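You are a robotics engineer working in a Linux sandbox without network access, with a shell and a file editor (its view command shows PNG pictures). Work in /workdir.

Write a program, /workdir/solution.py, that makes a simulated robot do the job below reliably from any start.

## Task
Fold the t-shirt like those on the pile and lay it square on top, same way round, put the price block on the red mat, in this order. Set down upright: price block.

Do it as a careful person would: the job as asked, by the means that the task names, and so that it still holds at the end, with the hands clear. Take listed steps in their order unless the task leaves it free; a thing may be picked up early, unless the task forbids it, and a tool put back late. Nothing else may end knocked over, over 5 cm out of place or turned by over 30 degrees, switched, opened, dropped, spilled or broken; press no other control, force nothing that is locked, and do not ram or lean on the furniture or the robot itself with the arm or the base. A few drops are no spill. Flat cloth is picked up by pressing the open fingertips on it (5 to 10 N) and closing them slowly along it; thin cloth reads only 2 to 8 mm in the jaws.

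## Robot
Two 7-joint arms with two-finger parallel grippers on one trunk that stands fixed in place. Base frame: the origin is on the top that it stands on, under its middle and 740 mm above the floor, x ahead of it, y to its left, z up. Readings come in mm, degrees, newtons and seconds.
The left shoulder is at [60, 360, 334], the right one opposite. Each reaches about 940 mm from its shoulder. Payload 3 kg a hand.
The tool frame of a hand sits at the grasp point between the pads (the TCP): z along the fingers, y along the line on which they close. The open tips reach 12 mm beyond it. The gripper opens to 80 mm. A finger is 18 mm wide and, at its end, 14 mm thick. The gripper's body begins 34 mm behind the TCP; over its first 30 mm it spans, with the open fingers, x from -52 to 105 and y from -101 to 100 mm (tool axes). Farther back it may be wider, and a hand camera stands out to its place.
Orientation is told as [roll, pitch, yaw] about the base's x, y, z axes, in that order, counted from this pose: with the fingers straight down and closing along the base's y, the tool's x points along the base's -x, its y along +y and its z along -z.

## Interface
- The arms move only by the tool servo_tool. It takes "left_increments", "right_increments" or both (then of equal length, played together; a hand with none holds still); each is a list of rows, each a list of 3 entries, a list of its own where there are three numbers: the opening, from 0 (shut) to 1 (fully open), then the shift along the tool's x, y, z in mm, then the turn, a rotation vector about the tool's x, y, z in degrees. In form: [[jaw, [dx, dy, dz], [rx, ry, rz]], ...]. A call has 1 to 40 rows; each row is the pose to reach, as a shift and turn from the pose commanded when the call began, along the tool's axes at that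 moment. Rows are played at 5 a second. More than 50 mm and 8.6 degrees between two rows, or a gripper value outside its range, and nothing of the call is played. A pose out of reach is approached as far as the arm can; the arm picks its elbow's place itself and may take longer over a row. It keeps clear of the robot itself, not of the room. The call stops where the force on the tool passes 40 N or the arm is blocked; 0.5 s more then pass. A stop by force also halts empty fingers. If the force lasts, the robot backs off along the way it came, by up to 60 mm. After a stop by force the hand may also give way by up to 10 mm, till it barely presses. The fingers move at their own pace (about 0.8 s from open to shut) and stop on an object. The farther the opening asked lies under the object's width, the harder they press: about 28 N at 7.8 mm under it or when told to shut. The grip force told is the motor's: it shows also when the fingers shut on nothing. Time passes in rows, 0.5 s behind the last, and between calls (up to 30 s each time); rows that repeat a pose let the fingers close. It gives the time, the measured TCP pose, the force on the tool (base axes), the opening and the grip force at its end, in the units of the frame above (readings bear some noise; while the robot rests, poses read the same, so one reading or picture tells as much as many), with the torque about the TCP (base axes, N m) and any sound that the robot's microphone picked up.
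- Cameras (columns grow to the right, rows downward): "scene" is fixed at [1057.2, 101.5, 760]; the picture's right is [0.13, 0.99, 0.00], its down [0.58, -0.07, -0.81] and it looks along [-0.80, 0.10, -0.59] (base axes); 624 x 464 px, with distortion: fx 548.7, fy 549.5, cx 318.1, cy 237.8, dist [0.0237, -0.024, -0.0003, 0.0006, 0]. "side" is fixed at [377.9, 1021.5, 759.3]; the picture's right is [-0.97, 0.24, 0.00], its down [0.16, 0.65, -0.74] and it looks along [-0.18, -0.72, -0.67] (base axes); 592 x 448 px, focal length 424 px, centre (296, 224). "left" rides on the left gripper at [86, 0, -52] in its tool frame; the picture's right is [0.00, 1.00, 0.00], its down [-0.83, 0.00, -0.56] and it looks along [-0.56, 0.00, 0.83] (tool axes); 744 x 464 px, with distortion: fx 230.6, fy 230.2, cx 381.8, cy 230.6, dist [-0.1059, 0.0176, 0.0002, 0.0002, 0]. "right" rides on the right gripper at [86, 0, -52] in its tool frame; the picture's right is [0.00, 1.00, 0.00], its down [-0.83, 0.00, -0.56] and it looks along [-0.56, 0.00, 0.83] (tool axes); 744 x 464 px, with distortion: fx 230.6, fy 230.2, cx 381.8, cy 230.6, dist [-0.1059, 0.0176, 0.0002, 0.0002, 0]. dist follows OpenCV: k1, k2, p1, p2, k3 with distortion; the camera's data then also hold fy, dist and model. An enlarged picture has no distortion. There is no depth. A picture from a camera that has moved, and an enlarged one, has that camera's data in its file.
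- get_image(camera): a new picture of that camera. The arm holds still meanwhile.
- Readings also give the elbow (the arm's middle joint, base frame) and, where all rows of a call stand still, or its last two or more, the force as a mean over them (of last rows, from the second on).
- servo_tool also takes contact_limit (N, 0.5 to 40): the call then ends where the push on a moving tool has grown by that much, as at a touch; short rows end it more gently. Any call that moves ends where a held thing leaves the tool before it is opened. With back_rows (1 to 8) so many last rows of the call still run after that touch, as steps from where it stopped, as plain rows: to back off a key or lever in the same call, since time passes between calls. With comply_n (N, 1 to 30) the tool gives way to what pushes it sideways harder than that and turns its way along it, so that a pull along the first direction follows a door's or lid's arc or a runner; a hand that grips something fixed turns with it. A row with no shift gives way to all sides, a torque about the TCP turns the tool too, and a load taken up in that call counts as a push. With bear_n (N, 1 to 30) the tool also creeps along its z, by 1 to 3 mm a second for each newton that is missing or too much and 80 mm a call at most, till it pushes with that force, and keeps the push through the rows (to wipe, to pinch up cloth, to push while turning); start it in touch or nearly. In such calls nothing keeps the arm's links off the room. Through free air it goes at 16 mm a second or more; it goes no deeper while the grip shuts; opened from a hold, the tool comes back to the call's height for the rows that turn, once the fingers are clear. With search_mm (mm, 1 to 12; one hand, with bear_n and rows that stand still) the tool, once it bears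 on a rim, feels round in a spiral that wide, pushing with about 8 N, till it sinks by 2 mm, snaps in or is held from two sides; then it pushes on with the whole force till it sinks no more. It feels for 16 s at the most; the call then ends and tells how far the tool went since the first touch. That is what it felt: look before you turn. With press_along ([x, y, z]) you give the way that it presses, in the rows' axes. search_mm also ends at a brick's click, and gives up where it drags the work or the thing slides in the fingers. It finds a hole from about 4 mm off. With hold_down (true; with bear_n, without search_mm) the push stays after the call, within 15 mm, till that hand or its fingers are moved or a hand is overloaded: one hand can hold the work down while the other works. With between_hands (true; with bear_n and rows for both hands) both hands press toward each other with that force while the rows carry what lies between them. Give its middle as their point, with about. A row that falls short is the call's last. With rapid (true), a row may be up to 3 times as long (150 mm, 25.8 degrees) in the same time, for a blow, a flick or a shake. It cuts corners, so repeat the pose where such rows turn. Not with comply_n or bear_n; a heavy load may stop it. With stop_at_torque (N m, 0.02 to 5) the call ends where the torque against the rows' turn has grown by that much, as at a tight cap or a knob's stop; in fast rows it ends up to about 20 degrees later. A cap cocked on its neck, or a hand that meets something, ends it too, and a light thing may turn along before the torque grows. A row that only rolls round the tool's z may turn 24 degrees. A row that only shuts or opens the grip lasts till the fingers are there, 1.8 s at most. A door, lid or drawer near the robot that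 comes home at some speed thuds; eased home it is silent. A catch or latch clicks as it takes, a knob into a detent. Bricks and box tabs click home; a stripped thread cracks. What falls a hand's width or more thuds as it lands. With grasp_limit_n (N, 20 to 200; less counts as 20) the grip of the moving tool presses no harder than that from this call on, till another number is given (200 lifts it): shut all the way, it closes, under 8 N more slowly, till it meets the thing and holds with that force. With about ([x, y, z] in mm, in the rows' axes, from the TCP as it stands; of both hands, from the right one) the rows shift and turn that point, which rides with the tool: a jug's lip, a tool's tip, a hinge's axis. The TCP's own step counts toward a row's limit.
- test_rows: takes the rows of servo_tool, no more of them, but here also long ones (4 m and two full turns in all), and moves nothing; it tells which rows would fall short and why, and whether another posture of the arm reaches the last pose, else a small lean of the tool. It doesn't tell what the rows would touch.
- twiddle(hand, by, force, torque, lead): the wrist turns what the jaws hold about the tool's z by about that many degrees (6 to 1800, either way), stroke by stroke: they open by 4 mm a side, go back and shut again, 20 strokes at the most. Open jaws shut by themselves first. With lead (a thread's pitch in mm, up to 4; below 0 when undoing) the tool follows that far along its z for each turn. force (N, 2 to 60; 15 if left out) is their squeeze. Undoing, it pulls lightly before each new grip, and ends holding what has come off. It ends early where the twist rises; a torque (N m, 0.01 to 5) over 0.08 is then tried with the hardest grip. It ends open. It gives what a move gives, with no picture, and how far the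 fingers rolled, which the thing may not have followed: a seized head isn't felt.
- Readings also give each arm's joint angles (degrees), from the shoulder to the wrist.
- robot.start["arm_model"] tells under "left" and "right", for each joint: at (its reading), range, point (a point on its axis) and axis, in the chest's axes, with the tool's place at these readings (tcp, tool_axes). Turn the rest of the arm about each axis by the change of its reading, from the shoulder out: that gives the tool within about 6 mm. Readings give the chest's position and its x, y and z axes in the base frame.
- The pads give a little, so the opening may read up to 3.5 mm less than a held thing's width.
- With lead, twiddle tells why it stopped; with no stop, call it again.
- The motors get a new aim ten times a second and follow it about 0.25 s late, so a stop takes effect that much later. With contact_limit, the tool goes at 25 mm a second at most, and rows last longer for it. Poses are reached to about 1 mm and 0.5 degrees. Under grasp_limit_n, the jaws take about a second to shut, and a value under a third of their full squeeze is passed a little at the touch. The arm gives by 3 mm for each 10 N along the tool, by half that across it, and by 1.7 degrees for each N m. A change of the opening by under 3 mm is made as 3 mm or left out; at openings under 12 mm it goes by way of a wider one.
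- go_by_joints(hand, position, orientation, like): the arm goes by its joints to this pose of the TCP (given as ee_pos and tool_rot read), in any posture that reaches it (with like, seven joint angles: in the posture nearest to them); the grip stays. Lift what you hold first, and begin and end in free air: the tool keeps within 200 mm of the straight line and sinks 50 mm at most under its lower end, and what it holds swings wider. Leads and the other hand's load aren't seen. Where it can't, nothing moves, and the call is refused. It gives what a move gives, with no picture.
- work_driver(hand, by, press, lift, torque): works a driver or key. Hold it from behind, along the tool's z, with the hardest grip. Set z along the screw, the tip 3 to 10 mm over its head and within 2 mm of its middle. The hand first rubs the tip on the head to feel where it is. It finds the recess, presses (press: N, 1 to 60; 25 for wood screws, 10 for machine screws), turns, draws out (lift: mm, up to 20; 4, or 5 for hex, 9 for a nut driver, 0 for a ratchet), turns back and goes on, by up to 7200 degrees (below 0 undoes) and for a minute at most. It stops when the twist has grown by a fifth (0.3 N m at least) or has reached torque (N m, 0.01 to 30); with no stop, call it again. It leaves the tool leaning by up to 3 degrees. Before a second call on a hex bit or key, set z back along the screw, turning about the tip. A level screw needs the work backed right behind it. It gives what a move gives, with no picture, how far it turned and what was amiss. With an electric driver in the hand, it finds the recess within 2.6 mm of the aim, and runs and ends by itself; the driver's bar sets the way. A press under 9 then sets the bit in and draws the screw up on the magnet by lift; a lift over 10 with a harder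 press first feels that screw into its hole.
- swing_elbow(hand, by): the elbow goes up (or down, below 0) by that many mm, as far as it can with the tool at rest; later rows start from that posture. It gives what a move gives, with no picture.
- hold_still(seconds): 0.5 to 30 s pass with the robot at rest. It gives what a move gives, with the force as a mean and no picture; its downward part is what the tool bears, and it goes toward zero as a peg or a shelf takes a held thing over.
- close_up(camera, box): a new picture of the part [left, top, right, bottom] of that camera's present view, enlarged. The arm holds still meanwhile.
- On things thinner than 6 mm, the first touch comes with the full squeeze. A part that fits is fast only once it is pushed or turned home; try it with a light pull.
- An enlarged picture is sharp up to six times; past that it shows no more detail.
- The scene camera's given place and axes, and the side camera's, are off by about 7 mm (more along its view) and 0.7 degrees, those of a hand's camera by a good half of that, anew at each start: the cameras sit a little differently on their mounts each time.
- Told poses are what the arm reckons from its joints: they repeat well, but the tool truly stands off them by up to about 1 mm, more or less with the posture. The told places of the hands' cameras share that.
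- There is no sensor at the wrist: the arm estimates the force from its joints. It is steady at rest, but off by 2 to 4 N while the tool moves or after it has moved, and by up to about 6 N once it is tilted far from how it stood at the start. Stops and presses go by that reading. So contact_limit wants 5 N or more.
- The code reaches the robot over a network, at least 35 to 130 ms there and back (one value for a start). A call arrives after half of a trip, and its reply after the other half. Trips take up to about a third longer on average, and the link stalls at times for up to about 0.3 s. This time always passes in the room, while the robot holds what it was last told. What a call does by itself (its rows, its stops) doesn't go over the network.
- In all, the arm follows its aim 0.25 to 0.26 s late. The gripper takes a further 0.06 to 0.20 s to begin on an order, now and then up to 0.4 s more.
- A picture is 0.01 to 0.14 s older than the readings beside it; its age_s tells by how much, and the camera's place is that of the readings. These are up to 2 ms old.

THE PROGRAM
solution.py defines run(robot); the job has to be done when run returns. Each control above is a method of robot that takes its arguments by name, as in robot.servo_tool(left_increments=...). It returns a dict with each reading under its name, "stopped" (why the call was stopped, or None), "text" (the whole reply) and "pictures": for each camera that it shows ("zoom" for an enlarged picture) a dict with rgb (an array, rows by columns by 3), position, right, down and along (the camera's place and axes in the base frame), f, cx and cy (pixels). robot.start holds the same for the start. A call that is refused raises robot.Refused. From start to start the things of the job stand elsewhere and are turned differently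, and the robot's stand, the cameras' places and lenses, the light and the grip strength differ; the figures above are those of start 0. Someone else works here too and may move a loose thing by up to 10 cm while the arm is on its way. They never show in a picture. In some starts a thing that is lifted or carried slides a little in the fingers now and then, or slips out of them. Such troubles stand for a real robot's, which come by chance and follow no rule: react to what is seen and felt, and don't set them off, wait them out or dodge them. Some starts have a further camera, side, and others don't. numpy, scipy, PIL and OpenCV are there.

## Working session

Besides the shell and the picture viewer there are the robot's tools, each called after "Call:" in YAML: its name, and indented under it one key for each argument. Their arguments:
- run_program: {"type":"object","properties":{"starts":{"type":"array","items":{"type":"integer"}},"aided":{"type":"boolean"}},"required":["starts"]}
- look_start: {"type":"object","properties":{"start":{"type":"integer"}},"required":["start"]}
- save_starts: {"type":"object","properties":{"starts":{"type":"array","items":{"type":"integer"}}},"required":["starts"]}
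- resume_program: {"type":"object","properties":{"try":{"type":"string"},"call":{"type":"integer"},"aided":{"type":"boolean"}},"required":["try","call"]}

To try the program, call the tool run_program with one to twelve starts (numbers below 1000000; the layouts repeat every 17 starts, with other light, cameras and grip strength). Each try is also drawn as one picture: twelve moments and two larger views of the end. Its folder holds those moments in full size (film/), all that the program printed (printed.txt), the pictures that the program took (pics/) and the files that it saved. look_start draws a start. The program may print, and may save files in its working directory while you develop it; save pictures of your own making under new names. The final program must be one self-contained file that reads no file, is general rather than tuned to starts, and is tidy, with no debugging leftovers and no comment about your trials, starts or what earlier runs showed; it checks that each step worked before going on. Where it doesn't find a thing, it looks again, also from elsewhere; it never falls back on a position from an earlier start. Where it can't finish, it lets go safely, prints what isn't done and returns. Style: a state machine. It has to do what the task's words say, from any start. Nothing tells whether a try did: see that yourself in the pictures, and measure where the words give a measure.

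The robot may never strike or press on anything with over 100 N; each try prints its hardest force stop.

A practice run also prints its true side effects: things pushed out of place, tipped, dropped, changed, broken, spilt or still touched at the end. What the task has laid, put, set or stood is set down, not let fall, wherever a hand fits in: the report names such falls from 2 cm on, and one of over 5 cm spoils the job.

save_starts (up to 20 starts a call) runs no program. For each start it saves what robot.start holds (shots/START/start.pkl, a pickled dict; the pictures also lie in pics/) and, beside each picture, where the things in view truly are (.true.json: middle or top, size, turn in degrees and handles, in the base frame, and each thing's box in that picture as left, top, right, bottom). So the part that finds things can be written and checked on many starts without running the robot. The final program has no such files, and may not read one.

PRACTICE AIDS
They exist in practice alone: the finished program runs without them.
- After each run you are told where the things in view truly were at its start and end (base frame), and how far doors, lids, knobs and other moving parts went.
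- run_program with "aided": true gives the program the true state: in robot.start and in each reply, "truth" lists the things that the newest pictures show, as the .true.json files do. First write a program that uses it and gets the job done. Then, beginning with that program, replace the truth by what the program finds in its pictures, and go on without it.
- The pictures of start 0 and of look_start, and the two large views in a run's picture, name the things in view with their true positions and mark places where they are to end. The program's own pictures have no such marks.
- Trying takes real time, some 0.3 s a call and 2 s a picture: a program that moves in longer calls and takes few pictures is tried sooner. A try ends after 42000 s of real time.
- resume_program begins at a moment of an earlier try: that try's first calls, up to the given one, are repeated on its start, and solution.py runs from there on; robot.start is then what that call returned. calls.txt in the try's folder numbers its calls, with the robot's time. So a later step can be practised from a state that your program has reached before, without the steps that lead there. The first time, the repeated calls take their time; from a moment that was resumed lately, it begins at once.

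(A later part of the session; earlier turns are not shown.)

Call:
run_program:
  starts: [0,1,2,3,4,5,6,7,10,11,12,13]
  aided: true

```text
start 0: the program ran to its end; ended at 477 s after 262 calls; force stops 1, the hardest at 40 N; side effects: shop tee price tipped; picture: runs/032_start0/film.png
truly, at the start (base frame, mm): yellow t-shirt middle [233.0, -87.0, 26.0], its own corners (two of the hem, then the upper outer ends) [[215.0, -82.0, 1.0], [254.0, -136.0, 1.0], [279.0, -170.0, 5.0], [161.0, -20.0, 1.0]], the middle of its top edge [244.0, -201.0, 1.0], 24% lying open; price block middle [302.0, 683.0, 18.0], turned -17.0 degrees; red mat top [347.0, 515.0, 3.0], turned 90.0 degrees
truly, at the end (base frame, mm): yellow t-shirt middle [99.0, 570.0, 77.0], its own corners (two of the hem, then the upper outer ends) [[26.0, 506.0, 69.0], [3.0, 571.0, 76.0], [111.0, 633.0, 71.0], [49.0, 530.0, 78.0]], the middle of its top edge [-2.0, 563.0, 78.0], 24% lying open; price block middle [362.0, 576.0, 16.0], turned 1.0 degrees; red mat top [347.0, 515.0, 3.0], turned 90.0 degrees

start 1: the program ran to its end; ended at 357 s after 186 calls; force stops 0; side effects: shop tee is still touched; picture: runs/032_start1/film.png
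truly, at the start (base frame, mm): yellow t-shirt middle [241.0, 34.0, 26.0], its own corners (two of the hem, then the upper outer ends) [[223.0, 40.0, 1.0], [257.0, -17.0, 1.0], [280.0, -53.0, 5.0], [174.0, 107.0, 1.0]], the middle of its top edge [242.0, -81.0, 1.0], 24% lying open; price block middle [311.0, 762.0, 18.0], turned -114.0 degrees; red mat top [347.0, 565.0, 3.0], turned 90.0 degrees; folded yellow t-shirt middle [192.0, 558.0, 52.0], turned 96.0 degrees; folded yellow t-shirt middle [185.0, 559.0, 31.0], turned 97.0 degrees; folded yellow t-shirt middle [180.0, 554.0, 10.0], turned 94.0 degrees
truly, at the end (base frame, mm): yellow t-shirt middle [364.0, -122.0, 586.0], its own corners (two of the hem, then the upper outer ends) [[335.0, -125.0, 678.0], [307.0, -143.0, 511.0], [361.0, -98.0, 618.0], [332.0, -118.0, 628.0]], the middle of its top edge [356.0, -68.0, 649.0], 11% lying open; price block middle [311.0, 762.0, 18.0], turned -114.0 degrees; red mat top [347.0, 565.0, 3.0], turned 90.0 degrees

start 2: the program ran to its end; ended at 349 s after 187 calls; force stops 0; side effects: shop tee is still touched; picture: runs/032_start2/film.png
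truly, at the start (base frame, mm): yellow t-shirt middle [146.0, 8.0, 26.0], its own corners (two of the hem, then the upper outer ends) [[132.0, 21.0, 1.0], [140.0, -46.0, 1.0], [146.0, -87.0, 5.0], [115.0, 102.0, 1.0]], the middle of its top edge [100.0, -98.0, 1.0], 24% lying open; price block middle [277.0, 688.0, 18.0], turned -33.0 degrees; red mat top [347.0, 565.0, 3.0], turned 90.0 degrees; folded yellow t-shirt middle [64.0, 597.0, 52.0], turned 91.0 degrees; folded yellow t-shirt middle [58.0, 603.0, 31.0], turned 92.0 degrees; folded yellow t-shirt middle [55.0, 599.0, 10.0], turned 89.0 degrees
truly, at the end (base frame, mm): yellow t-shirt middle [373.0, -112.0, 597.0], its own corners (two of the hem, then the upper outer ends) [[369.0, -129.0, 675.0], [330.0, -130.0, 500.0], [370.0, -102.0, 654.0], [323.0, -103.0, 592.0]], the middle of its top edge [327.0, -117.0, 686.0], 11% lying open; price block middle [277.0, 688.0, 18.0], turned -33.0 degrees; red mat top [347.0, 565.0, 3.0], turned 90.0 degrees

start 3: the program ran to its end; ended at 327 s after 204 calls; force stops 0; side effects: shop tee is still touched; picture: runs/032_start3/film.png
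truly, at the start (base frame, mm): yellow t-shirt middle [176.0, -32.0, 26.0], its own corners (two of the hem, then the upper outer ends) [[159.0, -24.0, 1.0], [189.0, -83.0, 1.0], [208.0, -121.0, 5.0], [114.0, 46.0, 1.0]], the middle of its top edge [169.0, -146.0, 1.0], 24% lying open; price block middle [372.0, 685.0, 18.0], turned 116.0 degrees; red mat top [347.0, 565.0, 3.0], turned 90.0 degrees; folded yellow t-shirt middle [167.0, 654.0, 52.0], turned 109.0 degrees; folded yellow t-shirt middle [161.0, 661.0, 31.0], turned 110.0 degrees; folded yellow t-shirt middle [158.0, 651.0, 10.0], turned 108.0 degrees
truly, at the end (base frame, mm): yellow t-shirt middle [359.0, 144.0, 400.0], its own corners (two of the hem, then the upper outer ends) [[326.0, 91.0, 418.0], [336.0, 129.0, 669.0], [297.0, 148.0, 336.0], [417.0, 212.0, 222.0]], the middle of its top edge [350.0, 94.0, 238.0], 13% lying open; price block middle [372.0, 685.0, 18.0], turned 116.0 degrees; red mat top [347.0, 565.0, 3.0], turned 90.0 degrees

start 4: the program ran to its end; ended at 558 s after 281 calls; force stops 0; side effects: none; picture: runs/032_start4/film.png
truly, at the start (base frame, mm): yellow t-shirt middle [179.0, -6.0, 26.0], its own corners (two of the hem, then the upper outer ends) [[160.0, -4.0, 1.0], [207.0, -52.0, 1.0], [237.0, -81.0, 5.0], [97.0, 49.0, 1.0]], the middle of its top edge [207.0, -118.0, 1.0], 24% lying open; price block middle [309.0, 718.0, 18.0], turned -155.0 degrees; red mat top [347.0, 515.0, 3.0], turned 90.0 degrees; folded yellow t-shirt middle [109.0, 561.0, 52.0], turned 71.0 degrees; folded yellow t-shirt middle [109.0, 570.0, 31.0], turned 72.0 degrees; folded yellow t-shirt middle [102.0, 565.0, 10.0], turned 70.0 degrees
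truly, at the end (base frame, mm): yellow t-shirt middle [113.0, 561.0, 77.0], its own corners (two of the hem, then the upper outer ends) [[33.0, 555.0, 78.0], [46.0, 609.0, 71.0], [93.0, 625.0, 78.0], [40.0, 537.0, 73.0]], the middle of its top edge [21.0, 588.0, 69.0], 26% lying open; price block middle [343.0, 516.0, 21.0], turned 176.0 degrees; red mat top [347.0, 515.0, 3.0], turned 90.0 degrees; folded yellow t-shirt middle [110.0, 562.0, 52.0], turned 73.0 degrees; folded yellow t-shirt middle [108.0, 570.0, 31.0], turned 73.0 degrees; folded yellow t-shirt middle [102.0, 565.0, 10.0], turned 70.0 degrees

start 5: the program ran to its end; ended at 385 s after 178 calls; force stops 0; side effects: none; picture: runs/032_start5/film.png
truly, at the start (base frame, mm): yellow t-shirt middle [248.0, -52.0, 26.0], its own corners (two of the hem, then the upper outer ends) [[229.0, -50.0, 1.0], [277.0, -96.0, 1.0], [308.0, -125.0, 5.0], [164.0, 1.0, 1.0]], the middle of its top edge [280.0, -162.0, 1.0], 24% lying open; price block middle [399.0, 756.0, 18.0], turned -127.0 degrees; red mat top [397.0, 565.0, 3.0], turned 90.0 degrees; folded yellow t-shirt middle [177.0, 574.0, 52.0], turned 108.0 degrees; folded yellow t-shirt middle [171.0, 579.0, 31.0], turned 109.0 degrees; folded yellow t-shirt middle [167.0, 570.0, 10.0], turned 106.0 degrees
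truly, at the end (base frame, mm): yellow t-shirt middle [183.0, 574.0, 77.0], its own corners (two of the hem, then the upper outer ends) [[113.0, 535.0, 71.0], [91.0, 589.0, 70.0], [142.0, 539.0, 83.0], [126.0, 567.0, 75.0]], the middle of its top edge [96.0, 554.0, 74.0], 25% lying open; price block middle [394.0, 565.0, 21.0], turned -156.0 degrees; red mat top [397.0, 565.0, 3.0], turned 90.0 degrees; folded yellow t-shirt middle [176.0, 576.0, 52.0], turned 108.0 degrees; folded yellow t-shirt middle [169.0, 579.0, 31.0], turned 109.0 degrees; folded yellow t-shirt middle [166.0, 570.0, 10.0], turned 106.0 degrees

start 6: the program ran to its end; ended at 477 s after 262 calls; force stops 0; side effects: none; picture: runs/032_start6/film.png
truly, at the start (base frame, mm): yellow t-shirt middle [213.0, 25.0, 26.0], its own corners (two of the hem, then the upper outer ends) [[198.0, 37.0, 1.0], [214.0, -28.0, 1.0], [225.0, -69.0, 5.0], [170.0, 115.0, 1.0]], the middle of its top edge [180.0, -85.0, 1.0], 24% lying open; price block middle [398.0, 606.0, 18.0], turned 98.0 degrees; red mat top [347.0, 565.0, 3.0], turned 90.0 degrees; folded yellow t-shirt middle [130.0, 586.0, 52.0], turned 83.0 degrees; folded yellow t-shirt middle [128.0, 598.0, 31.0], turned 84.0 degrees
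truly, at the end (base frame, mm): yellow t-shirt middle [243.0, 38.0, 4.0], its own corners (two of the hem, then the upper outer ends) [[382.0, -203.0, 3.0], [71.0, -146.0, 6.0], [58.0, 146.0, 5.0], [445.0, 141.0, -41.0]], the middle of its top edge [234.0, 208.0, 2.0], 85% lying open; price block middle [398.0, 606.0, 18.0], turned 98.0 degrees; red mat top [347.0, 565.0, 3.0], turned 90.0 degrees

start 7: the program ran to its end; ended at 463 s after 242 calls; force stops 1, the hardest at 47 N; side effects: none; picture: runs/032_start7/film.png
truly, at the start (base frame, mm): yellow t-shirt middle [258.0, -45.0, 26.0], its own corners (two of the hem, then the upper outer ends) [[239.0, -45.0, 1.0], [290.0, -88.0, 1.0], [322.0, -115.0, 5.0], [171.0, 3.0, 1.0]], the middle of its top edge [296.0, -154.0, 1.0], 24% lying open; price block middle [326.0, 578.0, 18.0], turned 95.0 degrees; red mat top [397.0, 515.0, 3.0], turned 90.0 degrees; folded yellow t-shirt middle [136.0, 565.0, 52.0], turned 68.0 degrees; folded yellow t-shirt middle [137.0, 572.0, 31.0], turned 69.0 degrees; folded yellow t-shirt middle [130.0, 566.0, 10.0], turned 66.0 degrees
truly, at the end (base frame, mm): yellow t-shirt middle [243.0, 31.0, 9.0], its own corners (two of the hem, then the upper outer ends) [[460.0, -135.0, 2.0], [403.0, 181.0, 12.0], [174.0, 200.0, 8.0], [129.0, -152.0, 1.0]], the middle of its top edge [153.0, 103.0, 2.0], 64% lying open; price block middle [326.0, 578.0, 18.0], turned 95.0 degrees; red mat top [397.0, 515.0, 3.0], turned 90.0 degrees

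start 10: the program ran to its end; ended at 349 s after 201 calls; force stops 0; side effects: shop tee is still touched; picture: runs/032_start10/film.png
truly, at the start (base frame, mm): yellow t-shirt middle [217.0, -90.0, 26.0], its own corners (two of the hem, then the upper outer ends) [[200.0, -82.0, 1.0], [228.0, -143.0, 1.0], [246.0, -181.0, 5.0], [159.0, -10.0, 1.0]], the middle of its top edge [206.0, -205.0, 1.0], 24% lying open; price block middle [381.0, 722.0, 18.0], turned 26.0 degrees; red mat top [397.0, 565.0, 3.0], turned 90.0 degrees; folded yellow t-shirt middle [105.0, 610.0, 52.0], turned 103.0 degrees; folded yellow t-shirt middle [98.0, 612.0, 31.0], turned 104.0 degrees; folded yellow t-shirt middle [94.0, 603.0, 10.0], turned 102.0 degrees
truly, at the end (base frame, mm): yellow t-shirt middle [353.0, 0.0, 126.0], its own corners (two of the hem, then the upper outer ends) [[282.0, 110.0, 126.0], [333.0, 54.0, 404.0], [321.0, 86.0, 61.0], [451.0, -126.0, 1.0]], the middle of its top edge [282.0, -78.0, 2.0], 30% lying open; price block middle [381.0, 722.0, 18.0], turned 26.0 degrees; red mat top [397.0, 565.0, 3.0], turned 90.0 degrees

start 11: the program ran to its end; ended at 394 s after 183 calls; force stops 0; side effects: none; picture: runs/032_start11/film.png
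truly, at the start (base frame, mm): yellow t-shirt middle [184.0, -61.0, 26.0], its own corners (two of the hem, then the upper outer ends) [[165.0, -59.0, 1.0], [212.0, -107.0, 1.0], [242.0, -136.0, 5.0], [102.0, -6.0, 1.0]], the middle of its top edge [213.0, -173.0, 1.0], 24% lying open; price block middle [329.0, 719.0, 18.0], turned -167.0 degrees; red mat top [347.0, 565.0, 3.0], turned 90.0 degrees; folded yellow t-shirt middle [168.0, 563.0, 52.0], turned 90.0 degrees; folded yellow t-shirt middle [162.0, 569.0, 31.0], turned 92.0 degrees; folded yellow t-shirt middle [159.0, 564.0, 10.0], turned 89.0 degrees
truly, at the end (base frame, mm): yellow t-shirt middle [172.0, 564.0, 77.0], its own corners (two of the hem, then the upper outer ends) [[85.0, 558.0, 78.0], [73.0, 596.0, 70.0], [150.0, 637.0, 71.0], [138.0, 541.0, 73.0]], the middle of its top edge [72.0, 555.0, 72.0], 24% lying open; price block middle [345.0, 565.0, 21.0], turned 103.0 degrees; red mat top [347.0, 565.0, 3.0], turned 90.0 degrees; folded yellow t-shirt middle [168.0, 563.0, 52.0], turned 92.0 degrees; folded yellow t-shirt middle [157.0, 568.0, 31.0], turned 92.0 degrees; folded yellow t-shirt middle [154.0, 564.0, 10.0], turned 89.0 degrees

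start 12: the program ran to its end; ended at 402 s after 182 calls; force stops 0; side effects: none; picture: runs/032_start12/film.png
truly, at the start (base frame, mm): yellow t-shirt middle [241.0, -1.0, 26.0], its own corners (two of the hem, then the upper outer ends) [[222.0, 0.0, 1.0], [272.0, -45.0, 1.0], [303.0, -73.0, 5.0], [157.0, 50.0, 1.0]], the middle of its top edge [276.0, -110.0, 1.0], 24% lying open; price block middle [372.0, 766.0, 18.0], turned -173.0 degrees; red mat top [397.0, 515.0, 3.0], turned 90.0 degrees; folded yellow t-shirt middle [145.0, 580.0, 52.0], turned 69.0 degrees; folded yellow t-shirt middle [145.0, 587.0, 31.0], turned 70.0 degrees; folded yellow t-shirt middle [138.0, 582.0, 10.0], turned 67.0 degrees
truly, at the end (base frame, mm): yellow t-shirt middle [151.0, 576.0, 76.0], its own corners (two of the hem, then the upper outer ends) [[74.0, 589.0, 71.0], [96.0, 635.0, 77.0], [160.0, 642.0, 71.0], [91.0, 563.0, 72.0]], the middle of its top edge [64.0, 625.0, 65.0], 26% lying open; price block middle [397.0, 514.0, 21.0], turned -173.0 degrees; red mat top [397.0, 515.0, 3.0], turned 90.0 degrees; folded yellow t-shirt middle [146.0, 579.0, 52.0], turned 70.0 degrees; folded yellow t-shirt middle [144.0, 588.0, 31.0], turned 70.0 degrees; folded yellow t-shirt middle [137.0, 582.0, 10.0], turned 67.0 degrees

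start 13: the program ran to its end; ended at 339 s after 209 calls; force stops 0; side effects: none; picture: runs/032_start13/film.png
truly, at the start (base frame, mm): yellow t-shirt middle [184.0, -95.0, 26.0], its own corners (two of the hem, then the upper outer ends) [[168.0, -86.0, 1.0], [192.0, -148.0, 1.0], [208.0, -187.0, 5.0], [131.0, -12.0, 1.0]], the middle of its top edge [167.0, -209.0, 1.0], 24% lying open; price block middle [425.0, 641.0, 18.0], turned 118.0 degrees; red mat top [397.0, 515.0, 3.0], turned 90.0 degrees; folded yellow t-shirt middle [214.0, 557.0, 52.0], turned 62.0 degrees; folded yellow t-shirt middle [216.0, 560.0, 31.0], turned 63.0 degrees; folded yellow t-shirt middle [208.0, 558.0, 10.0], turned 61.0 degrees
truly, at the end (base frame, mm): yellow t-shirt middle [383.0, 39.0, 12.0], its own corners (two of the hem, then the upper outer ends) [[461.0, 111.0, 17.0], [215.0, 161.0, 16.0], [423.0, 223.0, 2.0], [402.0, -229.0, 4.0]], the middle of its top edge [481.0, 7.0, 2.0], 46% lying open; price block middle [425.0, 641.0, 18.0], turned 118.0 degrees; red mat top [397.0, 515.0, 3.0], turned 90.0 degrees
```

```bash
cd /workdir; for s in 1 2; do echo "=== $s"; grep -v '^  #' runs/032_start$s/dev.txt | grep -v '^  T\|^PLAN' | cut -c1-210 | head -70; done
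```

```text
=== 1
STATE survey call 0
edge seen 441.0 felt 432.0 True
STATE lift_sleeve call 20
  truth [[223, 40, 1], [257, -17, 1], [280, -53, 5], [174, 107, 1]] [242, -81, 1] 73 0.2
  truth [[223, 40, 1], [257, -17, 1], [280, -53, 5], [174, 107, 1]] [242, -81, 1] 73 0.2
LIFT right [148. 125.] sleeve3(31) 0
STATE take_tip call 27
  truth [[326, -93, 428], [433, -161, 271], [409, -203, 272], [364, -150, 672]] [332, -181, 481] 694 0.1
  truth [[326, -93, 428], [433, -161, 271], [409, -203, 272], [364, -150, 672]] [332, -181, 481] 694 0.1
TIPS holder sleeve3(19) [[424, -145, 269], [402, -187, 272]] took [ 402. -188.  273.] sleeve2(16)
  truth [[363, -201, 424], [293, -86, 265], [347, -64, 264], [352, -131, 669]] [394, -129, 475] 695 0.1
  truth [[363, -201, 424], [293, -86, 265], [347, -64, 264], [352, -131, 669]] [394, -129, 475] 695 0.1
TIPS holder sleeve3(22) [[333, -75, 266], [293, -94, 269]] took [333. -75. 267.] sleeve2(18)
STATE spread_hem call 41
  truth [[339, -161, 171], [332, 129, 132], [353, 214, 468], [327, -151, 424]] [354, 34, 325] 481 0.2
STATE lay_flat call 46
  truth [[251, -163, 3], [212, 118, 2], [379, 237, 14], [363, -155, 13]] [386, 29, 2] 44 0.5
hem [array([200., 112.]), array([ 226., -152.])] 282 265.3 69808.0 None
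STATE measure_shirt call 58
  truth [[69, -142, 2], [77, 169, 2], [415, 193, 1], [404, -187, 14]] [456, -1, -18] 31 0.8
flat [77. 12.] -2.0 291.0 301.0 385.8
STATE fold_left_side call 62
STATE fold_right_side call 70
STATE fold_in_half call 80
  truth [[66, -23, 26], [74, 39, 24], [402, -1, 11], [400, 22, 30]] [449, 10, -19] 39 0.4
strip [64. -3.] 0.8 404.4 [73. 73. 76. 78. 77. 75. 72. 70. 71. 71. 70. 62.] [74. 76. 75. 75. 76. 74. 75. 75. 76. 76. 71.  0.]
  truth [[255, -30, 27], [263, 33, 24], [465, -4, 130], [416, -1, 124]] [490, 14, 155] 190 0.2
STATE check_packet call 93
  truth [[255, -27, 25], [266, 33, 24], [321, -13, 30], [315, -2, 16]] [300, 5, 61] 66 0.2
packet [350.  -6.] 1.5 199.9 157.0 [-74.  73.] full 82.9 sun [22. 13.] F 78.2
SETBACK check_packet the shirt is not folded neatly
  truth [[255, -27, 25], [266, 33, 24], [321, -13, 30], [315, -2, 16]] [300, 5, 61] 66 0.2
STATE start_over call 99
  truth [[255, -27, 25], [266, 33, 24], [321, -13, 30], [315, -2, 16]] [300, 5, 61] 66 0.2
  truth [[255, -27, 25], [266, 33, 24], [321, -13, 30], [315, -2, 16]] [300, 5, 61] 66 0.2
LIFT right [256. -76.] hem0(48) 2
STATE take_tip call 105
  truth [[334, -125, 678], [306, -143, 511], [361, -98, 618], [332, -118, 628]] [356, -69, 649] 699 0.1
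  truth [[334, -125, 678], [306, -143, 511], [361, -98, 618], [332, -118, 628]] [356, -69, 649] 699 0.1
TIPS holder hem0(24) [[387, -71, 431]] took [387. -71. 432.] hem1(134)
STATE take_tip call 114
  truth [[334, -125, 678], [307, -143, 511], [361, -97, 618], [332, -117, 628]] [355, -68, 649] 699 0.1
  truth [[334, -125, 678], [307, -143, 511], [361, -97, 618], [332, -117, 628]] [355, -68, 649] 699 0.1
TIPS holder hem0(24) [[386, -68, 430]] took [387. -69. 431.] hem1(135)
STATE take_tip call 124
  truth [[334, -125, 678], [306, -143, 511], [361, -97, 619], [332, -117, 628]] [355, -68, 650] 699 0.1
  truth [[334, -125, 678], [306, -143, 511], [361, -97, 619], [332, -117, 628]] [355, -68, 650] 699 0.1
TIPS holder hem0(24) [[385, -71, 433]] took [386. -71. 434.] hem1(132)
STATE take_tip call 134
  truth [[335, -125, 678], [306, -143, 511], [361, -98, 619], [332, -118, 628]] [356, -69, 650] 699 0.1
  truth [[335, -125, 678], [306, -143, 511], [361, -98, 619], [332, -118, 628]] [356, -69, 650] 699 0.1
TIPS holder hem0(24) [[386, -69, 430]] took [387. -70. 431.] hem1(135)
STATE take_tip call 144
  truth [[334, -125, 678], [306, -143, 511], [361, -97, 618], [332, -117, 628]] [355, -68, 650] 699 0.1
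  truth [[334, -125, 678], [306, -143, 511], [361, -97, 618], [332, -117, 628]] [355, -68, 650] 699 0.1
TIPS holder hem0(24) [[386, -70, 431]] took [386. -71. 431.] hem1(134)
STATE take_tip call 154
  truth [[335, -125, 677], [308, -143, 511], [361, -98, 618], [332, -118, 628]] [355, -68, 649] 699 0.1
  truth [[335, -125, 677], [308, -143, 511], [361, -98, 618], [332, -118, 628]] [355, -68, 649] 699 0.1
TIPS holder hem0(24) [[386, -71, 433]] took [386. -72. 434.] hem1(130)
STATE take_tip call 164
  truth [[335, -125, 678], [308, -143, 511], [361, -98, 618], [332, -118, 628]] [356, -68, 649] 699 0.1
  truth [[335, -125, 678], [308, -143, 511], [361, -98, 618], [332, -118, 628]] [356, -68, 649] 699 0.1
TIPS holder hem0(24) [[386, -70, 433]] took [387. -71. 434.] hem1(131)
STATE take_tip call 174
  truth [[335, -125, 678], [307, -143, 511], [361, -97, 618], [332, -118, 628]] [355, -68, 649] 699 0.1
  truth [[335, -125, 678], [307, -143, 511], [361, -97, 618], [332, -118, 628]] [355, -68, 649] 699 0.1
TIPS holder hem0(24) [[385, -70, 433]] took [386. -70. 434.] hem1(132)
UNDONE ['fold the t-shirt', 'lay it square on the pile', 'put the price block on the red mat']
END
=== 2
STATE survey call 0
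edge seen 438.0 felt 432.0 True
STATE lift_sleeve call 20
  truth [[132, 21, 1], [140, -46, 1], [146, -87, 5], [115, 102, 1]] [100, -98, 1] 73 0.2
  truth [[132, 21, 1], [140, -46, 1], [146, -87, 5], [115, 102, 1]] [100, -98, 1] 73 0.2
LIFT right [102. 130.] sleeve3(30) 0
STATE take_tip call 27
  truth [[325, -99, 418], [407, -197, 261], [329, -197, 275], [348, -146, 674]] [295, -139, 492] 703 0.1
  truth [[325, -99, 418], [407, -197, 261], [329, -197, 275], [348, -146, 674]] [295, -139, 492] 703 0.1
TIPS holder sleeve3(16) [[406, -189, 265], [402, -117, 265], [333, -187, 280], [360, -143, 286], [334, -276, 319]] took [ 334. -187.  280.] sleeve2(11)
  truth [[395, -163, 415], [271, -128, 258], [339, -83, 271], [349, -135, 672]] [398, -117, 487] 703 0.1
  truth [[395, -163, 415], [271, -128, 258], [339, -83, 271], [349, -135, 672]] [398, -117, 487] 703 0.1
TIPS holder sleeve3(18) [[281, -120, 259], [325, -84, 271]] took [325. -84. 272.] sleeve2(13)
STATE spread_hem call 41
  truth [[351, -160, 161], [325, 127, 117], [344, 214, 460], [333, -153, 424]] [368, 23, 320] 475 0.2
STATE lay_flat call 46
  truth [[221, -165, 2], [198, 111, 2], [398, 217, 1], [372, -148, 12]] [379, 18, 2] 55 0.6
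hem [array([196., 118.]), array([ 224., -172.])] 288 291.3 80984.0 None
STATE measure_shirt call 58
  truth [[99, -154, 2], [72, 144, 2], [392, 208, 8], [380, -208, 12]] [451, 25, -13] 29 0.9
flat [70.  5.] 1.6 305.0 311.0 397.2
STATE fold_left_side call 62
STATE fold_right_side call 70
STATE fold_in_half call 80
  truth [[115, -74, 21], [80, 55, 27], [390, 9, 21], [366, 73, 22]] [444, 38, -10] 43 0.4
strip [56. -8.] 5.2 403.9 [76. 77. 77. 78. 77. 76. 73. 69. 66. 67. 62. 57.] [76. 85. 78. 75. 77. 76. 77. 78. 77. 79. 78.  0.]
  truth [[317, -55, 22], [288, 72, 25], [464, 11, 122], [422, 45, 83]] [501, 38, 160] 190 0.3
STATE check_packet call 93
  truth [[307, -56, 13], [279, 63, 17], [331, -4, 16], [329, 31, 14]] [307, 21, 48] 71 0.2
packet [347.  15.] 6.5 201.6 159.2 [-74.  75.] full 86.0 sun [38.  4.] F 62.6
SETBACK check_packet the shirt is not folded neatly
  truth [[307, -56, 13], [279, 63, 17], [331, -4, 16], [329, 31, 14]] [307, 21, 48] 71 0.2
STATE start_over call 99
  truth [[307, -56, 13], [279, 63, 17], [331, -4, 16], [329, 31, 14]] [307, 21, 48] 71 0.2
  truth [[307, -56, 13], [279, 63, 17], [331, -4, 16], [329, 31, 14]] [307, 21, 48] 71 0.2
LIFT right [265. -62.] hem0(42) 2
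STATE take_tip call 106
  truth [[369, -130, 676], [330, -130, 501], [370, -102, 654], [323, -104, 592]] [327, -117, 686] 713 0.1
  truth [[369, -130, 676], [330, -130, 501], [370, -102, 654], [323, -104, 592]] [327, -117, 686] 713 0.1
TIPS holder hem0(23) [[401, -48, 439]] took [401. -49. 440.] hem1(124)
STATE take_tip call 115
  truth [[368, -129, 675], [330, -129, 500], [370, -102, 654], [322, -103, 592]] [327, -117, 686] 713 0.1
  truth [[368, -129, 675], [330, -129, 500], [370, -102, 654], [322, -103, 592]] [327, -117, 686] 713 0.1
TIPS holder hem0(23) [[401, -50, 442]] took [401. -50. 442.] hem1(120)
STATE take_tip call 125
  truth [[369, -129, 675], [330, -130, 500], [370, -102, 654], [322, -103, 592]] [327, -116, 686] 713 0.1
  truth [[369, -129, 675], [330, -130, 500], [370, -102, 654], [322, -103, 592]] [327, -116, 686] 713 0.1
TIPS holder hem0(24) [[400, -51, 442]] took [401. -51. 442.] hem1(120)
STATE take_tip call 135
  truth [[368, -129, 676], [329, -130, 500], [370, -102, 654], [322, -103, 592]] [327, -117, 686] 713 0.1
  truth [[368, -129, 676], [329, -130, 500], [370, -102, 654], [322, -103, 592]] [327, -117, 686] 713 0.1
TIPS holder hem0(23) [[400, -49, 442]] took [401. -50. 442.] hem1(122)
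STATE take_tip call 145
  truth [[369, -129, 676], [330, -130, 500], [370, -102, 654], [322, -103, 592]] [327, -117, 685] 713 0.1
  truth [[369, -129, 676], [330, -130, 500], [370, -102, 654], [322, -103, 592]] [327, -117, 685] 713 0.1
TIPS holder hem0(23) [[399, -50, 442]] took [400. -51. 442.] hem1(120)
STATE take_tip call 155
  truth [[368, -129, 675], [330, -130, 500], [370, -102, 654], [322, -103, 592]] [327, -116, 686] 713 0.1
  truth [[368, -129, 675], [330, -130, 500], [370, -102, 654], [322, -103, 592]] [327, -116, 686] 713 0.1
TIPS holder hem0(23) [[402, -48, 439]] took [402. -48. 439.] hem1(124)
STATE take_tip call 165
  truth [[369, -129, 676], [331, -130, 500], [370, -102, 654], [323, -103, 592]] [327, -116, 686] 713 0.1
  truth [[369, -129, 676], [331, -130, 500], [370, -102, 654], [323, -103, 592]] [327, -116, 686] 713 0.1
TIPS holder hem0(23) [[400, -50, 442]] took [401. -51. 442.] hem1(120)
STATE take_tip call 175
  truth [[369, -129, 676], [331, -130, 500], [370, -102, 654], [323, -103, 592]] [327, -116, 686] 713 0.1
  truth [[369, -129, 676], [331, -130, 500], [370, -102, 654], [323, -103, 592]] [327, -116, 686] 713 0.1
TIPS holder hem0(23) [[399, -52, 445]] took [400. -52. 445.] hem1(117)
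UNDONE ['fold the t-shirt', 'lay it square on the pile', 'put the price block on the red mat']
END
```

```bash
cd /workdir && for s in 0 3 4 5 6 7 10 11 12 13; do echo "=== $s"; grep -v '^  #' runs/032_start$s/dev.txt | grep -v '^  T\|^PLAN\|^  truth\|^slab\|^edge\|^hem' | sed 's/^STATE \([a-z_]*\) call \([0-9]*\)/\1@\2/' | cut -c1-160 | awk '{ if ($0 ~ /^[a-z_]*@[0-9]*$/) printf "%s ", $0; else print }' | sed 's/TIPS holder \([a-z0-9()]*\).*took \[.*\] /T \1 -> /' | head -48; done
```

```text
=== 0
survey@0 lift_sleeve@20 LIFT right [130.  -3.] sleeve3(35) 0
take_tip@27 T sleeve3(19) -> sleeve2(25)
T sleeve3(20) -> sleeve2(18)
spread_hem@41 lay_flat@46 measure_shirt@58 flat [75. -0.] -1.0 293.0 311.0 389.5
fold_left_side@62 fold_right_side@70 fold_in_half@80 strip [ 56. -14.] 3.5 404.9 [64. 78. 79. 81. 81. 81. 83. 83. 83. 79. 74. 80.] [64. 78. 80. 80. 82. 82. 82. 82. 83. 81. 79. 65.]
check_packet@93 packet [358.   6.] -0.5 201.0 174.0 [-82.  77.] full 81.1 sun [-4. 10.] F 105.0
clear_front@97 block [302. 684.] -18.5 56.6 28.1 again (array([300., 684.]), np.float64(-18.5))
SETBACK clear_front the fingers shut on nothing
clear_front@112 block [346. 651.] -19.5 57.0 27.9 again (array([343., 652.]), np.float64(-19.5))
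clear_front@127 slide_tray_out@134 slide_tray_out@139 fetch_tray@142 check_packet@150 packet [357.   5.] -1.0 202.0 173.9 [-81.  77.] full 81.0 sun [-4. 11.] F 105.2
load_tray@152 REFUSED it found no way there; nothing moved right [ -0. -27.   0. 142.   0.  65.   0.] [ 28.  53.  -8.  89.  37.  97. -78.]
REFUSED it found no way there; nothing moved right [ -0. -27.   0. 142.   0.  65.   0.] [ 28.  53.  -8.  89.  37.  97. -78.]
on tray [-36.   6.]
return_tray@169 push_tray_home@176 square_shirt@178 offset [-48.   7.]
square_shirt@188 offset [17.  2.]
put_block@193 block [382. 740.] 9.5 56.2 28.0 again (array([382., 739.]), np.float64(9.0))
SETBACK put_block stopped in row 12 (left hand): the force on the tool passed its limit at 40 N (the readings are from after the stop); the commanded pose is no
put_block@208 SETBACK put_block the price block was not found
put_block@226 SETBACK put_block the price block was not found
put_block@242 SETBACK put_block the price block was not found
UNDONE ['put the price block on the red mat']
END
=== 3
survey@0 lift_sleeve@20 LIFT right [92. 71.] sleeve3(33) 0
take_tip@27 T sleeve3(14) -> hem1(6)
T sleeve3(16) -> sleeve2(11)
take_tip@42 T sleeve3(16) -> hem1(22)
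spread_hem@51 lay_flat@56 SETBACK lay_flat the hem does not lie free
start_over@62 LIFT right [ 363. -184.] sleeve3(36) 0
take_tip@69 T sleeve3(14) -> hem1(9)
spread_hem@77 lay_flat@82 measure_shirt@94 flat [104. -19.] -1.7 261.0 294.0 314.5
SETBACK measure_shirt the shirt lies with its print up
start_over@100 LIFT left [404. 125.] hem1(6) 1
take_tip@106 T hem1(19) -> sleeve3(234)
T hem1(23) -> sleeve3(123)
take_tip@122 T hem1(23) -> sleeve3(124)
T hem1(23) -> sleeve3(222)
take_tip@138 T hem1(23) -> sleeve3(216)
TIPS holder hem1(26) [[340, 165, 219], [320, 128, 219], [313, 174, 219], [344, 113, 219], [349, 135, 219], [296, 198, 219], [218, 270, 231], [238, 229, 231]] to
take_tip@154 T hem1(26) -> sleeve3(173)
T hem1(26) -> sleeve3(172)
take_tip@170 T hem1(25) -> sleeve3(176)
T hem1(28) -> sleeve3(218)
take_tip@186 T hem1(27) -> sleeve3(220)
T hem1(27) -> sleeve3(126)
UNDONE ['fold the t-shirt', 'lay it square on the pile', 'put the price block on the red mat']
END
=== 4
survey@0 lift_sleeve@20 LIFT right [64. 68.] sleeve3(38) 0
take_tip@27 T sleeve3(13) -> sleeve2(14)
T sleeve3(16) -> sleeve2(6)
spread_hem@41 take_tip@47 T sleeve2(19) -> sleeve3(17)
T sleeve2(19) -> sleeve3(17)
spread_hem@61 take_tip@67 T sleeve3(16) -> hem1(89)
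T sleeve3(14) -> sleeve2(19)
spread_hem@81 lay_flat@86 SETBACK lay_flat the fingers shut on nothing
lay_flat@100 measure_shirt@112 flat [43. 80.] -27.2 136.0 296.0 430.2
SETBACK measure_shirt the shirt lies with its print up
start_over@118 LIFT right [ 336. -138.] sleeve3(55) 0
take_tip@125 T sleeve3(23) -> hem1(18)
T sleeve3(24) -> sleeve2(9)
spread_hem@139 lay_flat@144 measure_shirt@156 flat [63.  1.] 4.1 306.0 310.0 403.4
fold_left_side@160 fold_right_side@168 fold_in_half@178 strip [44.  4.] 5.6 423.8 [32. 81. 77. 78. 83. 85. 84. 82. 83. 79. 76. 70.] [67. 77. 78. 80. 83. 85. 84. 86. 87. 89. 86. 83.]
check_packet@191 packet [348.  29.] 6.0 220.6 175.1 [-83.  81.] full 92.1 sun [10.  6.] F 100.7
clear_front@195 slide_tray_out@201 slide_tray_out@206 fetch_tray@209 check_packet@217 packet [348.  28.] 6.5 220.8 175.1 [-82.  82.] full 92.3 sun [9. 7.] F 101.3
load_tray@219 REFUSED it found no way there; nothing moved right [ -0. -27.   0. 142.   0.  66.   0.] [ 15.  65.  22.  71.   6. 104. -63.]
REFUSED it found no way there; nothing moved right [ -0. -27.   0. 142.   0.  66.   0.] [ 15.  65.  22.  71.   6. 104. -63.]
on tray [-38.   0.]
return_tray@236 push_tray_home@243 square_shirt@245 offset [-38.  -3.]
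square_shirt@255 offset [9. 3.]
put_block@260 block [310. 721.] 26.0 55.2 28.8 again (array([311., 721.]), np.float64(26.5))
put_block@272 UNDONE []
END
=== 5
survey@0 lift_sleeve@20 LIFT right [132.  16.] sleeve3(35) 0
take_tip@27 T sleeve3(21) -> sleeve2(18)
T sleeve3(23) -> sleeve2(26)
spread_hem@41 lay_flat@46 measure_shirt@58 flat [117.   1.] 1.9 293.0 305.0 399.6
fold_left_side@62 fold_right_side@70 fold_in_half@79 strip [ 99. -12.] 5.5 417.9 [67. 78. 78. 79. 82. 82. 83. 82. 78. 77. 72. 70.] [71. 76. 79. 81. 82. 81. 83. 84. 85. 87. 86.  0.]
check_packet@92 packet [401.  10.] 7.0 221.7 168.1 [-78.  80.] full 91.0 sun [8. 3.] F 102.5
clear_front@96 slide_tray_out@102 slide_tray_out@107 fetch_tray@110 check_packet@118 packet [401.  10.] 7.5 222.9 168.8 [-78.  80.] full 90.5 sun [8. 3.] F 103.0
load_tray@120 on tray [-39.   5.]
return_tray@135 push_tray_home@142 square_shirt@144 offset [-35.   3.]
square_shirt@154 offset [13.  1.]
put_block@159 block [402. 757.] 53.5 54.6 27.9 again (array([402., 758.]), np.float64(52.5))
put_block@171 UNDONE []
END
=== 6
survey@0 lift_sleeve@20 LIFT right [148. 140.] sleeve3(33) 0
take_tip@27 T sleeve3(18) -> sleeve2(11)
T sleeve3(21) -> sleeve2(23)
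spread_hem@41 lay_flat@46 measure_shirt@58 flat [74.  5.] 0.4 301.0 307.0 386.3
fold_left_side@62 fold_right_side@70 fold_in_half@80 strip [63. -6.] 1.5 403.1 [76. 77. 78. 77. 78. 77. 78. 77. 77. 78. 77. 68.] [75. 76. 77. 78. 79. 78. 77. 76. 75. 73. 70.  0.]
check_packet@93 packet [345. -12.] 1.0 200.5 165.9 [-79.  75.] full 80.3 sun [25.  9.] F 75.7
SETBACK check_packet the shirt is not folded neatly
start_over@99 LIFT right [249. -92.] hem0(51) 2
take_tip@106 T hem0(36) -> sleeve2(9)
T hem0(36) -> sleeve2(7)
spread_hem@120 take_tip@125 T sleeve2(20) -> hem0(12)
spread_hem@133 take_tip@138 T hem0(23) -> sleeve2(21)
T hem0(23) -> sleeve2(24)
take_tip@153 T hem0(23) -> sleeve2(23)
take_tip@163 T hem0(23) -> sleeve2(22)
take_tip@173 T hem0(23) -> sleeve2(9)
spread_hem@182 lay_flat@187 SETBACK lay_flat the hem does not lie free
start_over@193 LIFT left [406. 240.] sleeve2(28) 1
take_tip@199 T sleeve2(31) -> hem0(16)
spread_hem@208 take_tip@213 T hem0(23) -> sleeve2(13)
spread_hem@221 lay_flat@226 SETBACK lay_flat the fingers shut on nothing
lay_flat@240 measure_shirt@252 flat [87.  7.] 2.1 331.0 414.0 357.4
lay_flat@256 SETBACK lay_flat the hem does not lie free
UNDONE ['fold the t-shirt', 'lay it square on the pile', 'put the price block on the red mat']
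END
=== 7
survey@0 lift_sleeve@20 LIFT right [138.  12.] sleeve3(34) 0
take_tip@27 T sleeve3(21) -> sleeve2(15)
T sleeve3(23) -> sleeve2(21)
spread_hem@41 lay_flat@46 measure_shirt@58 flat [109.  13.] -5.0 304.0 310.0 410.3
fold_left_side@62 fold_right_side@70 fold_in_half@79 strip [94. 10.] -5.6 415.7 [75. 77. 78. 80. 79. 76. 76. 75. 79. 79. 79. 77.] [42. 75. 80. 78. 79. 77. 76. 74. 73. 70. 70. 67.]
check_packet@92 packet [397. -16.] -5.0 221.2 164.2 [-76.  77.] full 81.7 sun [13. 22.] F 98.0
SETBACK check_packet the shirt is not folded neatly
start_over@99 LIFT right [295. -74.] hem0(69) 2
take_tip@106 T sleeve3(94) -> hem1(16)
T sleeve3(95) -> hem1(31)
spread_hem@120 take_tip@125 T hem1(31) -> sleeve3(11)
T hem1(31) -> sleeve3(11)
spread_hem@139 take_tip@144 T sleeve3(26) -> sleeve2(12)
T sleeve3(26) -> sle
spread_hem@158 lay_flat@163 SETBACK lay_flat stopped in row 5 (right hand): the force on the tool passed its limit at 47 N (the readings are from after the stop); the commanded pose is now
start_over@175 LIFT left [399. 246.] sleeve2(1) 1
take_tip@183 T sleeve2(32) -> hem0(3)
T sleeve2(31) -> hem0(8)
spread_hem@198 take_tip@203 T hem0(17) -> sleeve2(12)
T hem0(18) -> sleeve2(18)
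spread_hem@217 lay_flat@222 measure_shirt@234 flat [124.  34.] -5.4 250.0 348.0 350.5
SETBACK measure_shirt the shirt lies with its print up
UNDONE ['fold the t-shirt', 'lay it square on the pile', 'put the price block on the red mat']
END
=== 10
survey@0 lift_sleeve@20 LIFT right [136.  17.] sleeve3(35) 0
take_tip@27 T sleeve3(16) -> sleeve2(14)
spread_hem@35 take_tip@41 T hem1(26) -> sleeve3(12)
T hem1(25) -> sleeve3(196)
take_tip@56 T hem1(24) -> sleeve3(6)
spread_hem@65 take_tip@71 T sleeve3(9) -> hem1(8)
T sleeve3(12) -> hem
spread_hem@85 lay_flat@90 SETBACK lay_flat the fingers shut on nothing
lay_flat@104 measure_shirt@116 flat [95. 70.] -22.1 168.0 293.0 424.5
SETBACK measure_shirt the shirt lies with its print up
start_over@122 LIFT right [ 348. -210.] sleeve3(12) 0
take_tip@129 T sleeve3(24) -> hem1(5)
T sleeve3(25) -> hem1(5)
spread_hem@143 lay_flat@148 SETBACK lay_flat the hem does not lie free
start_over@154 LIFT left [449. 252.] hem1(2) 1
take_tip@160 T hem1(29) -> sleeve3(12)
T hem1(30) -> sleeve3(48)
spread_hem@175 take_tip@180 T sleeve3(29) -> hem1(9)
spread_hem@188 lay_flat@193 SETBACK lay_flat the hem does not lie free
UNDONE ['fold the t-shirt', 'lay it square on the pile', 'put the price block on the red mat']
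END
=== 11
survey@0 lift_sleeve@20 LIFT right [72.  9.] sleeve3(33) 0
take_tip@27 T sleeve3(18) -> sleeve2(14)
T sleeve3(22) -> sleeve2(6)
spread_hem@41 lay_flat@46 measure_shirt@58 flat [71. -1.] 3.2 299.0 302.0 396.8
fold_left_side@62 fold_right_side@70 fold_in_half@80 strip [ 51. -20.] 7.7 412.9 [70. 75. 77. 78. 79. 79. 80. 77. 74. 72. 69. 60.] [70. 73. 78. 78. 79. 78. 79. 79. 80. 79. 77.  0.]
check_packet@93 packet [352.  15.] 12.0 221.6 162.8 [-73.  77.] full 84.2 sun [19. -3.] F 92.2
clear_front@97 slide_tray_out@103 slide_tray_out@108 fetch_tray@111 check_packet@119 packet [352.  14.] 12.0 222.0 163.4 [-73.  77.] full 84.2 sun [19. -2.] F 92.1
load_tray@121 REFUSED it found no way there; nothing moved right [  0. -27.  -0. 142.  -0.  66.   0.] [ 16.  66.  22.  68.   2. 107. -65.]
REFUSED it found no way there; nothing moved right [  0. -27.  -0. 142.  -0.  66.   0.] [ 16.  66.  22.  68.   2. 107. -65.]
on tray [-45.  -0.]
return_tray@138 push_tray_home@145 square_shirt@147 offset [-46.  -1.]
square_shirt@157 offset [10. -1.]
put_block@162 block [330. 718.] 11.5 53.7 27.3 again (array([329., 718.]), np.float64(14.0))
put_block@174 UNDONE []
END
=== 12
survey@0 lift_sleeve@20 LIFT right [124.  61.] sleeve3(34) 0
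take_tip@27 T sleeve3(20) -> sleeve2(11)
T sleeve3(22) -> sleeve2(16)
spread_hem@41 lay_flat@46 measure_shirt@58 flat [114.   7.] -0.2 305.0 309.0 401.9
fold_left_side@62 fold_right_side@70 fold_in_half@79 strip [92. -5.] 3.4 419.8 [58. 74. 82. 84. 84. 82. 82. 80. 76. 76. 72. 66.] [77. 79. 81. 83. 83. 83. 83. 83. 83. 84. 86. 81.]
check_packet@92 packet [398.  10.] 4.5 226.4 169.6 [-80.  78.] full 89.5 sun [15.  5.] F 97.9
clear_front@96 slide_tray_out@102 slide_tray_out@107 fetch_tray@110 check_packet@118 packet [398.  10.] 4.5 226.3 169.8 [-80.  79.] full 89.3 sun [15.  6.] F 98.4
load_tray@120 REFUSED it found no way there; nothing moved right [  0. -27.   0. 142.  -0.  65.   0.] [ 13.  73.  22.  54.   3. 112. -63.]
REFUSED it found no way there; nothing moved right [  0. -27.   0. 142.  -0.  65.   0.] [ 13.  73.  22.  54.   3. 112. -63.]
on tray [-40.   2.]
return_tray@137 push_tray_home@144 square_shirt@146 offset [-40.  -0.]
square_shirt@156 offset [11.  0.]
put_block@161 block [373. 766.] 7.0 54.1 28.3 again (array([372., 767.]), np.float64(5.0))
put_block@173 UNDONE []
END
=== 13
survey@0 lift_sleeve@20 LIFT right [112.  13.] sleeve3(31) 0
take_tip@27 T sleeve3(12) -> sleeve2(12)
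T sleeve3(13) -> sleeve2(12)
spread_hem@41 take_tip@47 T sleeve2(13) -> sleeve3(13)
T sleeve2(14) -> sleeve3(18)
spread_hem@61 lay_flat@66 SETBACK lay_flat the fingers shut on nothing
lay_flat@80 SETBACK lay_flat the fingers shut on nothing
lay_flat@94 SETBACK lay_flat the fingers shut on nothing
lay_flat@108 SETBACK lay_flat the fingers shut on nothing
start_over@122 LIFT right [ 441. -231.] sleeve3(25) 0
take_tip@131 T sleeve3(16) -> sleeve2(15)
T sleeve3(22) -> hem1(15)
spread_hem@145 lay_flat@150 SETBACK lay_flat the hem does not lie free
start_over@156 LIFT left [459. 215.] hem1(10) 1
take_tip@162 T hem1(28) -> sleeve3(12)
T hem1(30) -> sleeve3(21)
spread_hem@177 take_tip@182 T sleeve3(24) -> sleeve2(14)
T sleeve3(26) -> sleeve2(19)
spread_hem@196 lay_flat@201 SETBACK lay_flat the hem does not lie free
UNDONE ['fold the t-shirt', 'lay it square on the pile', 'put the price block on the red mat']
END
```

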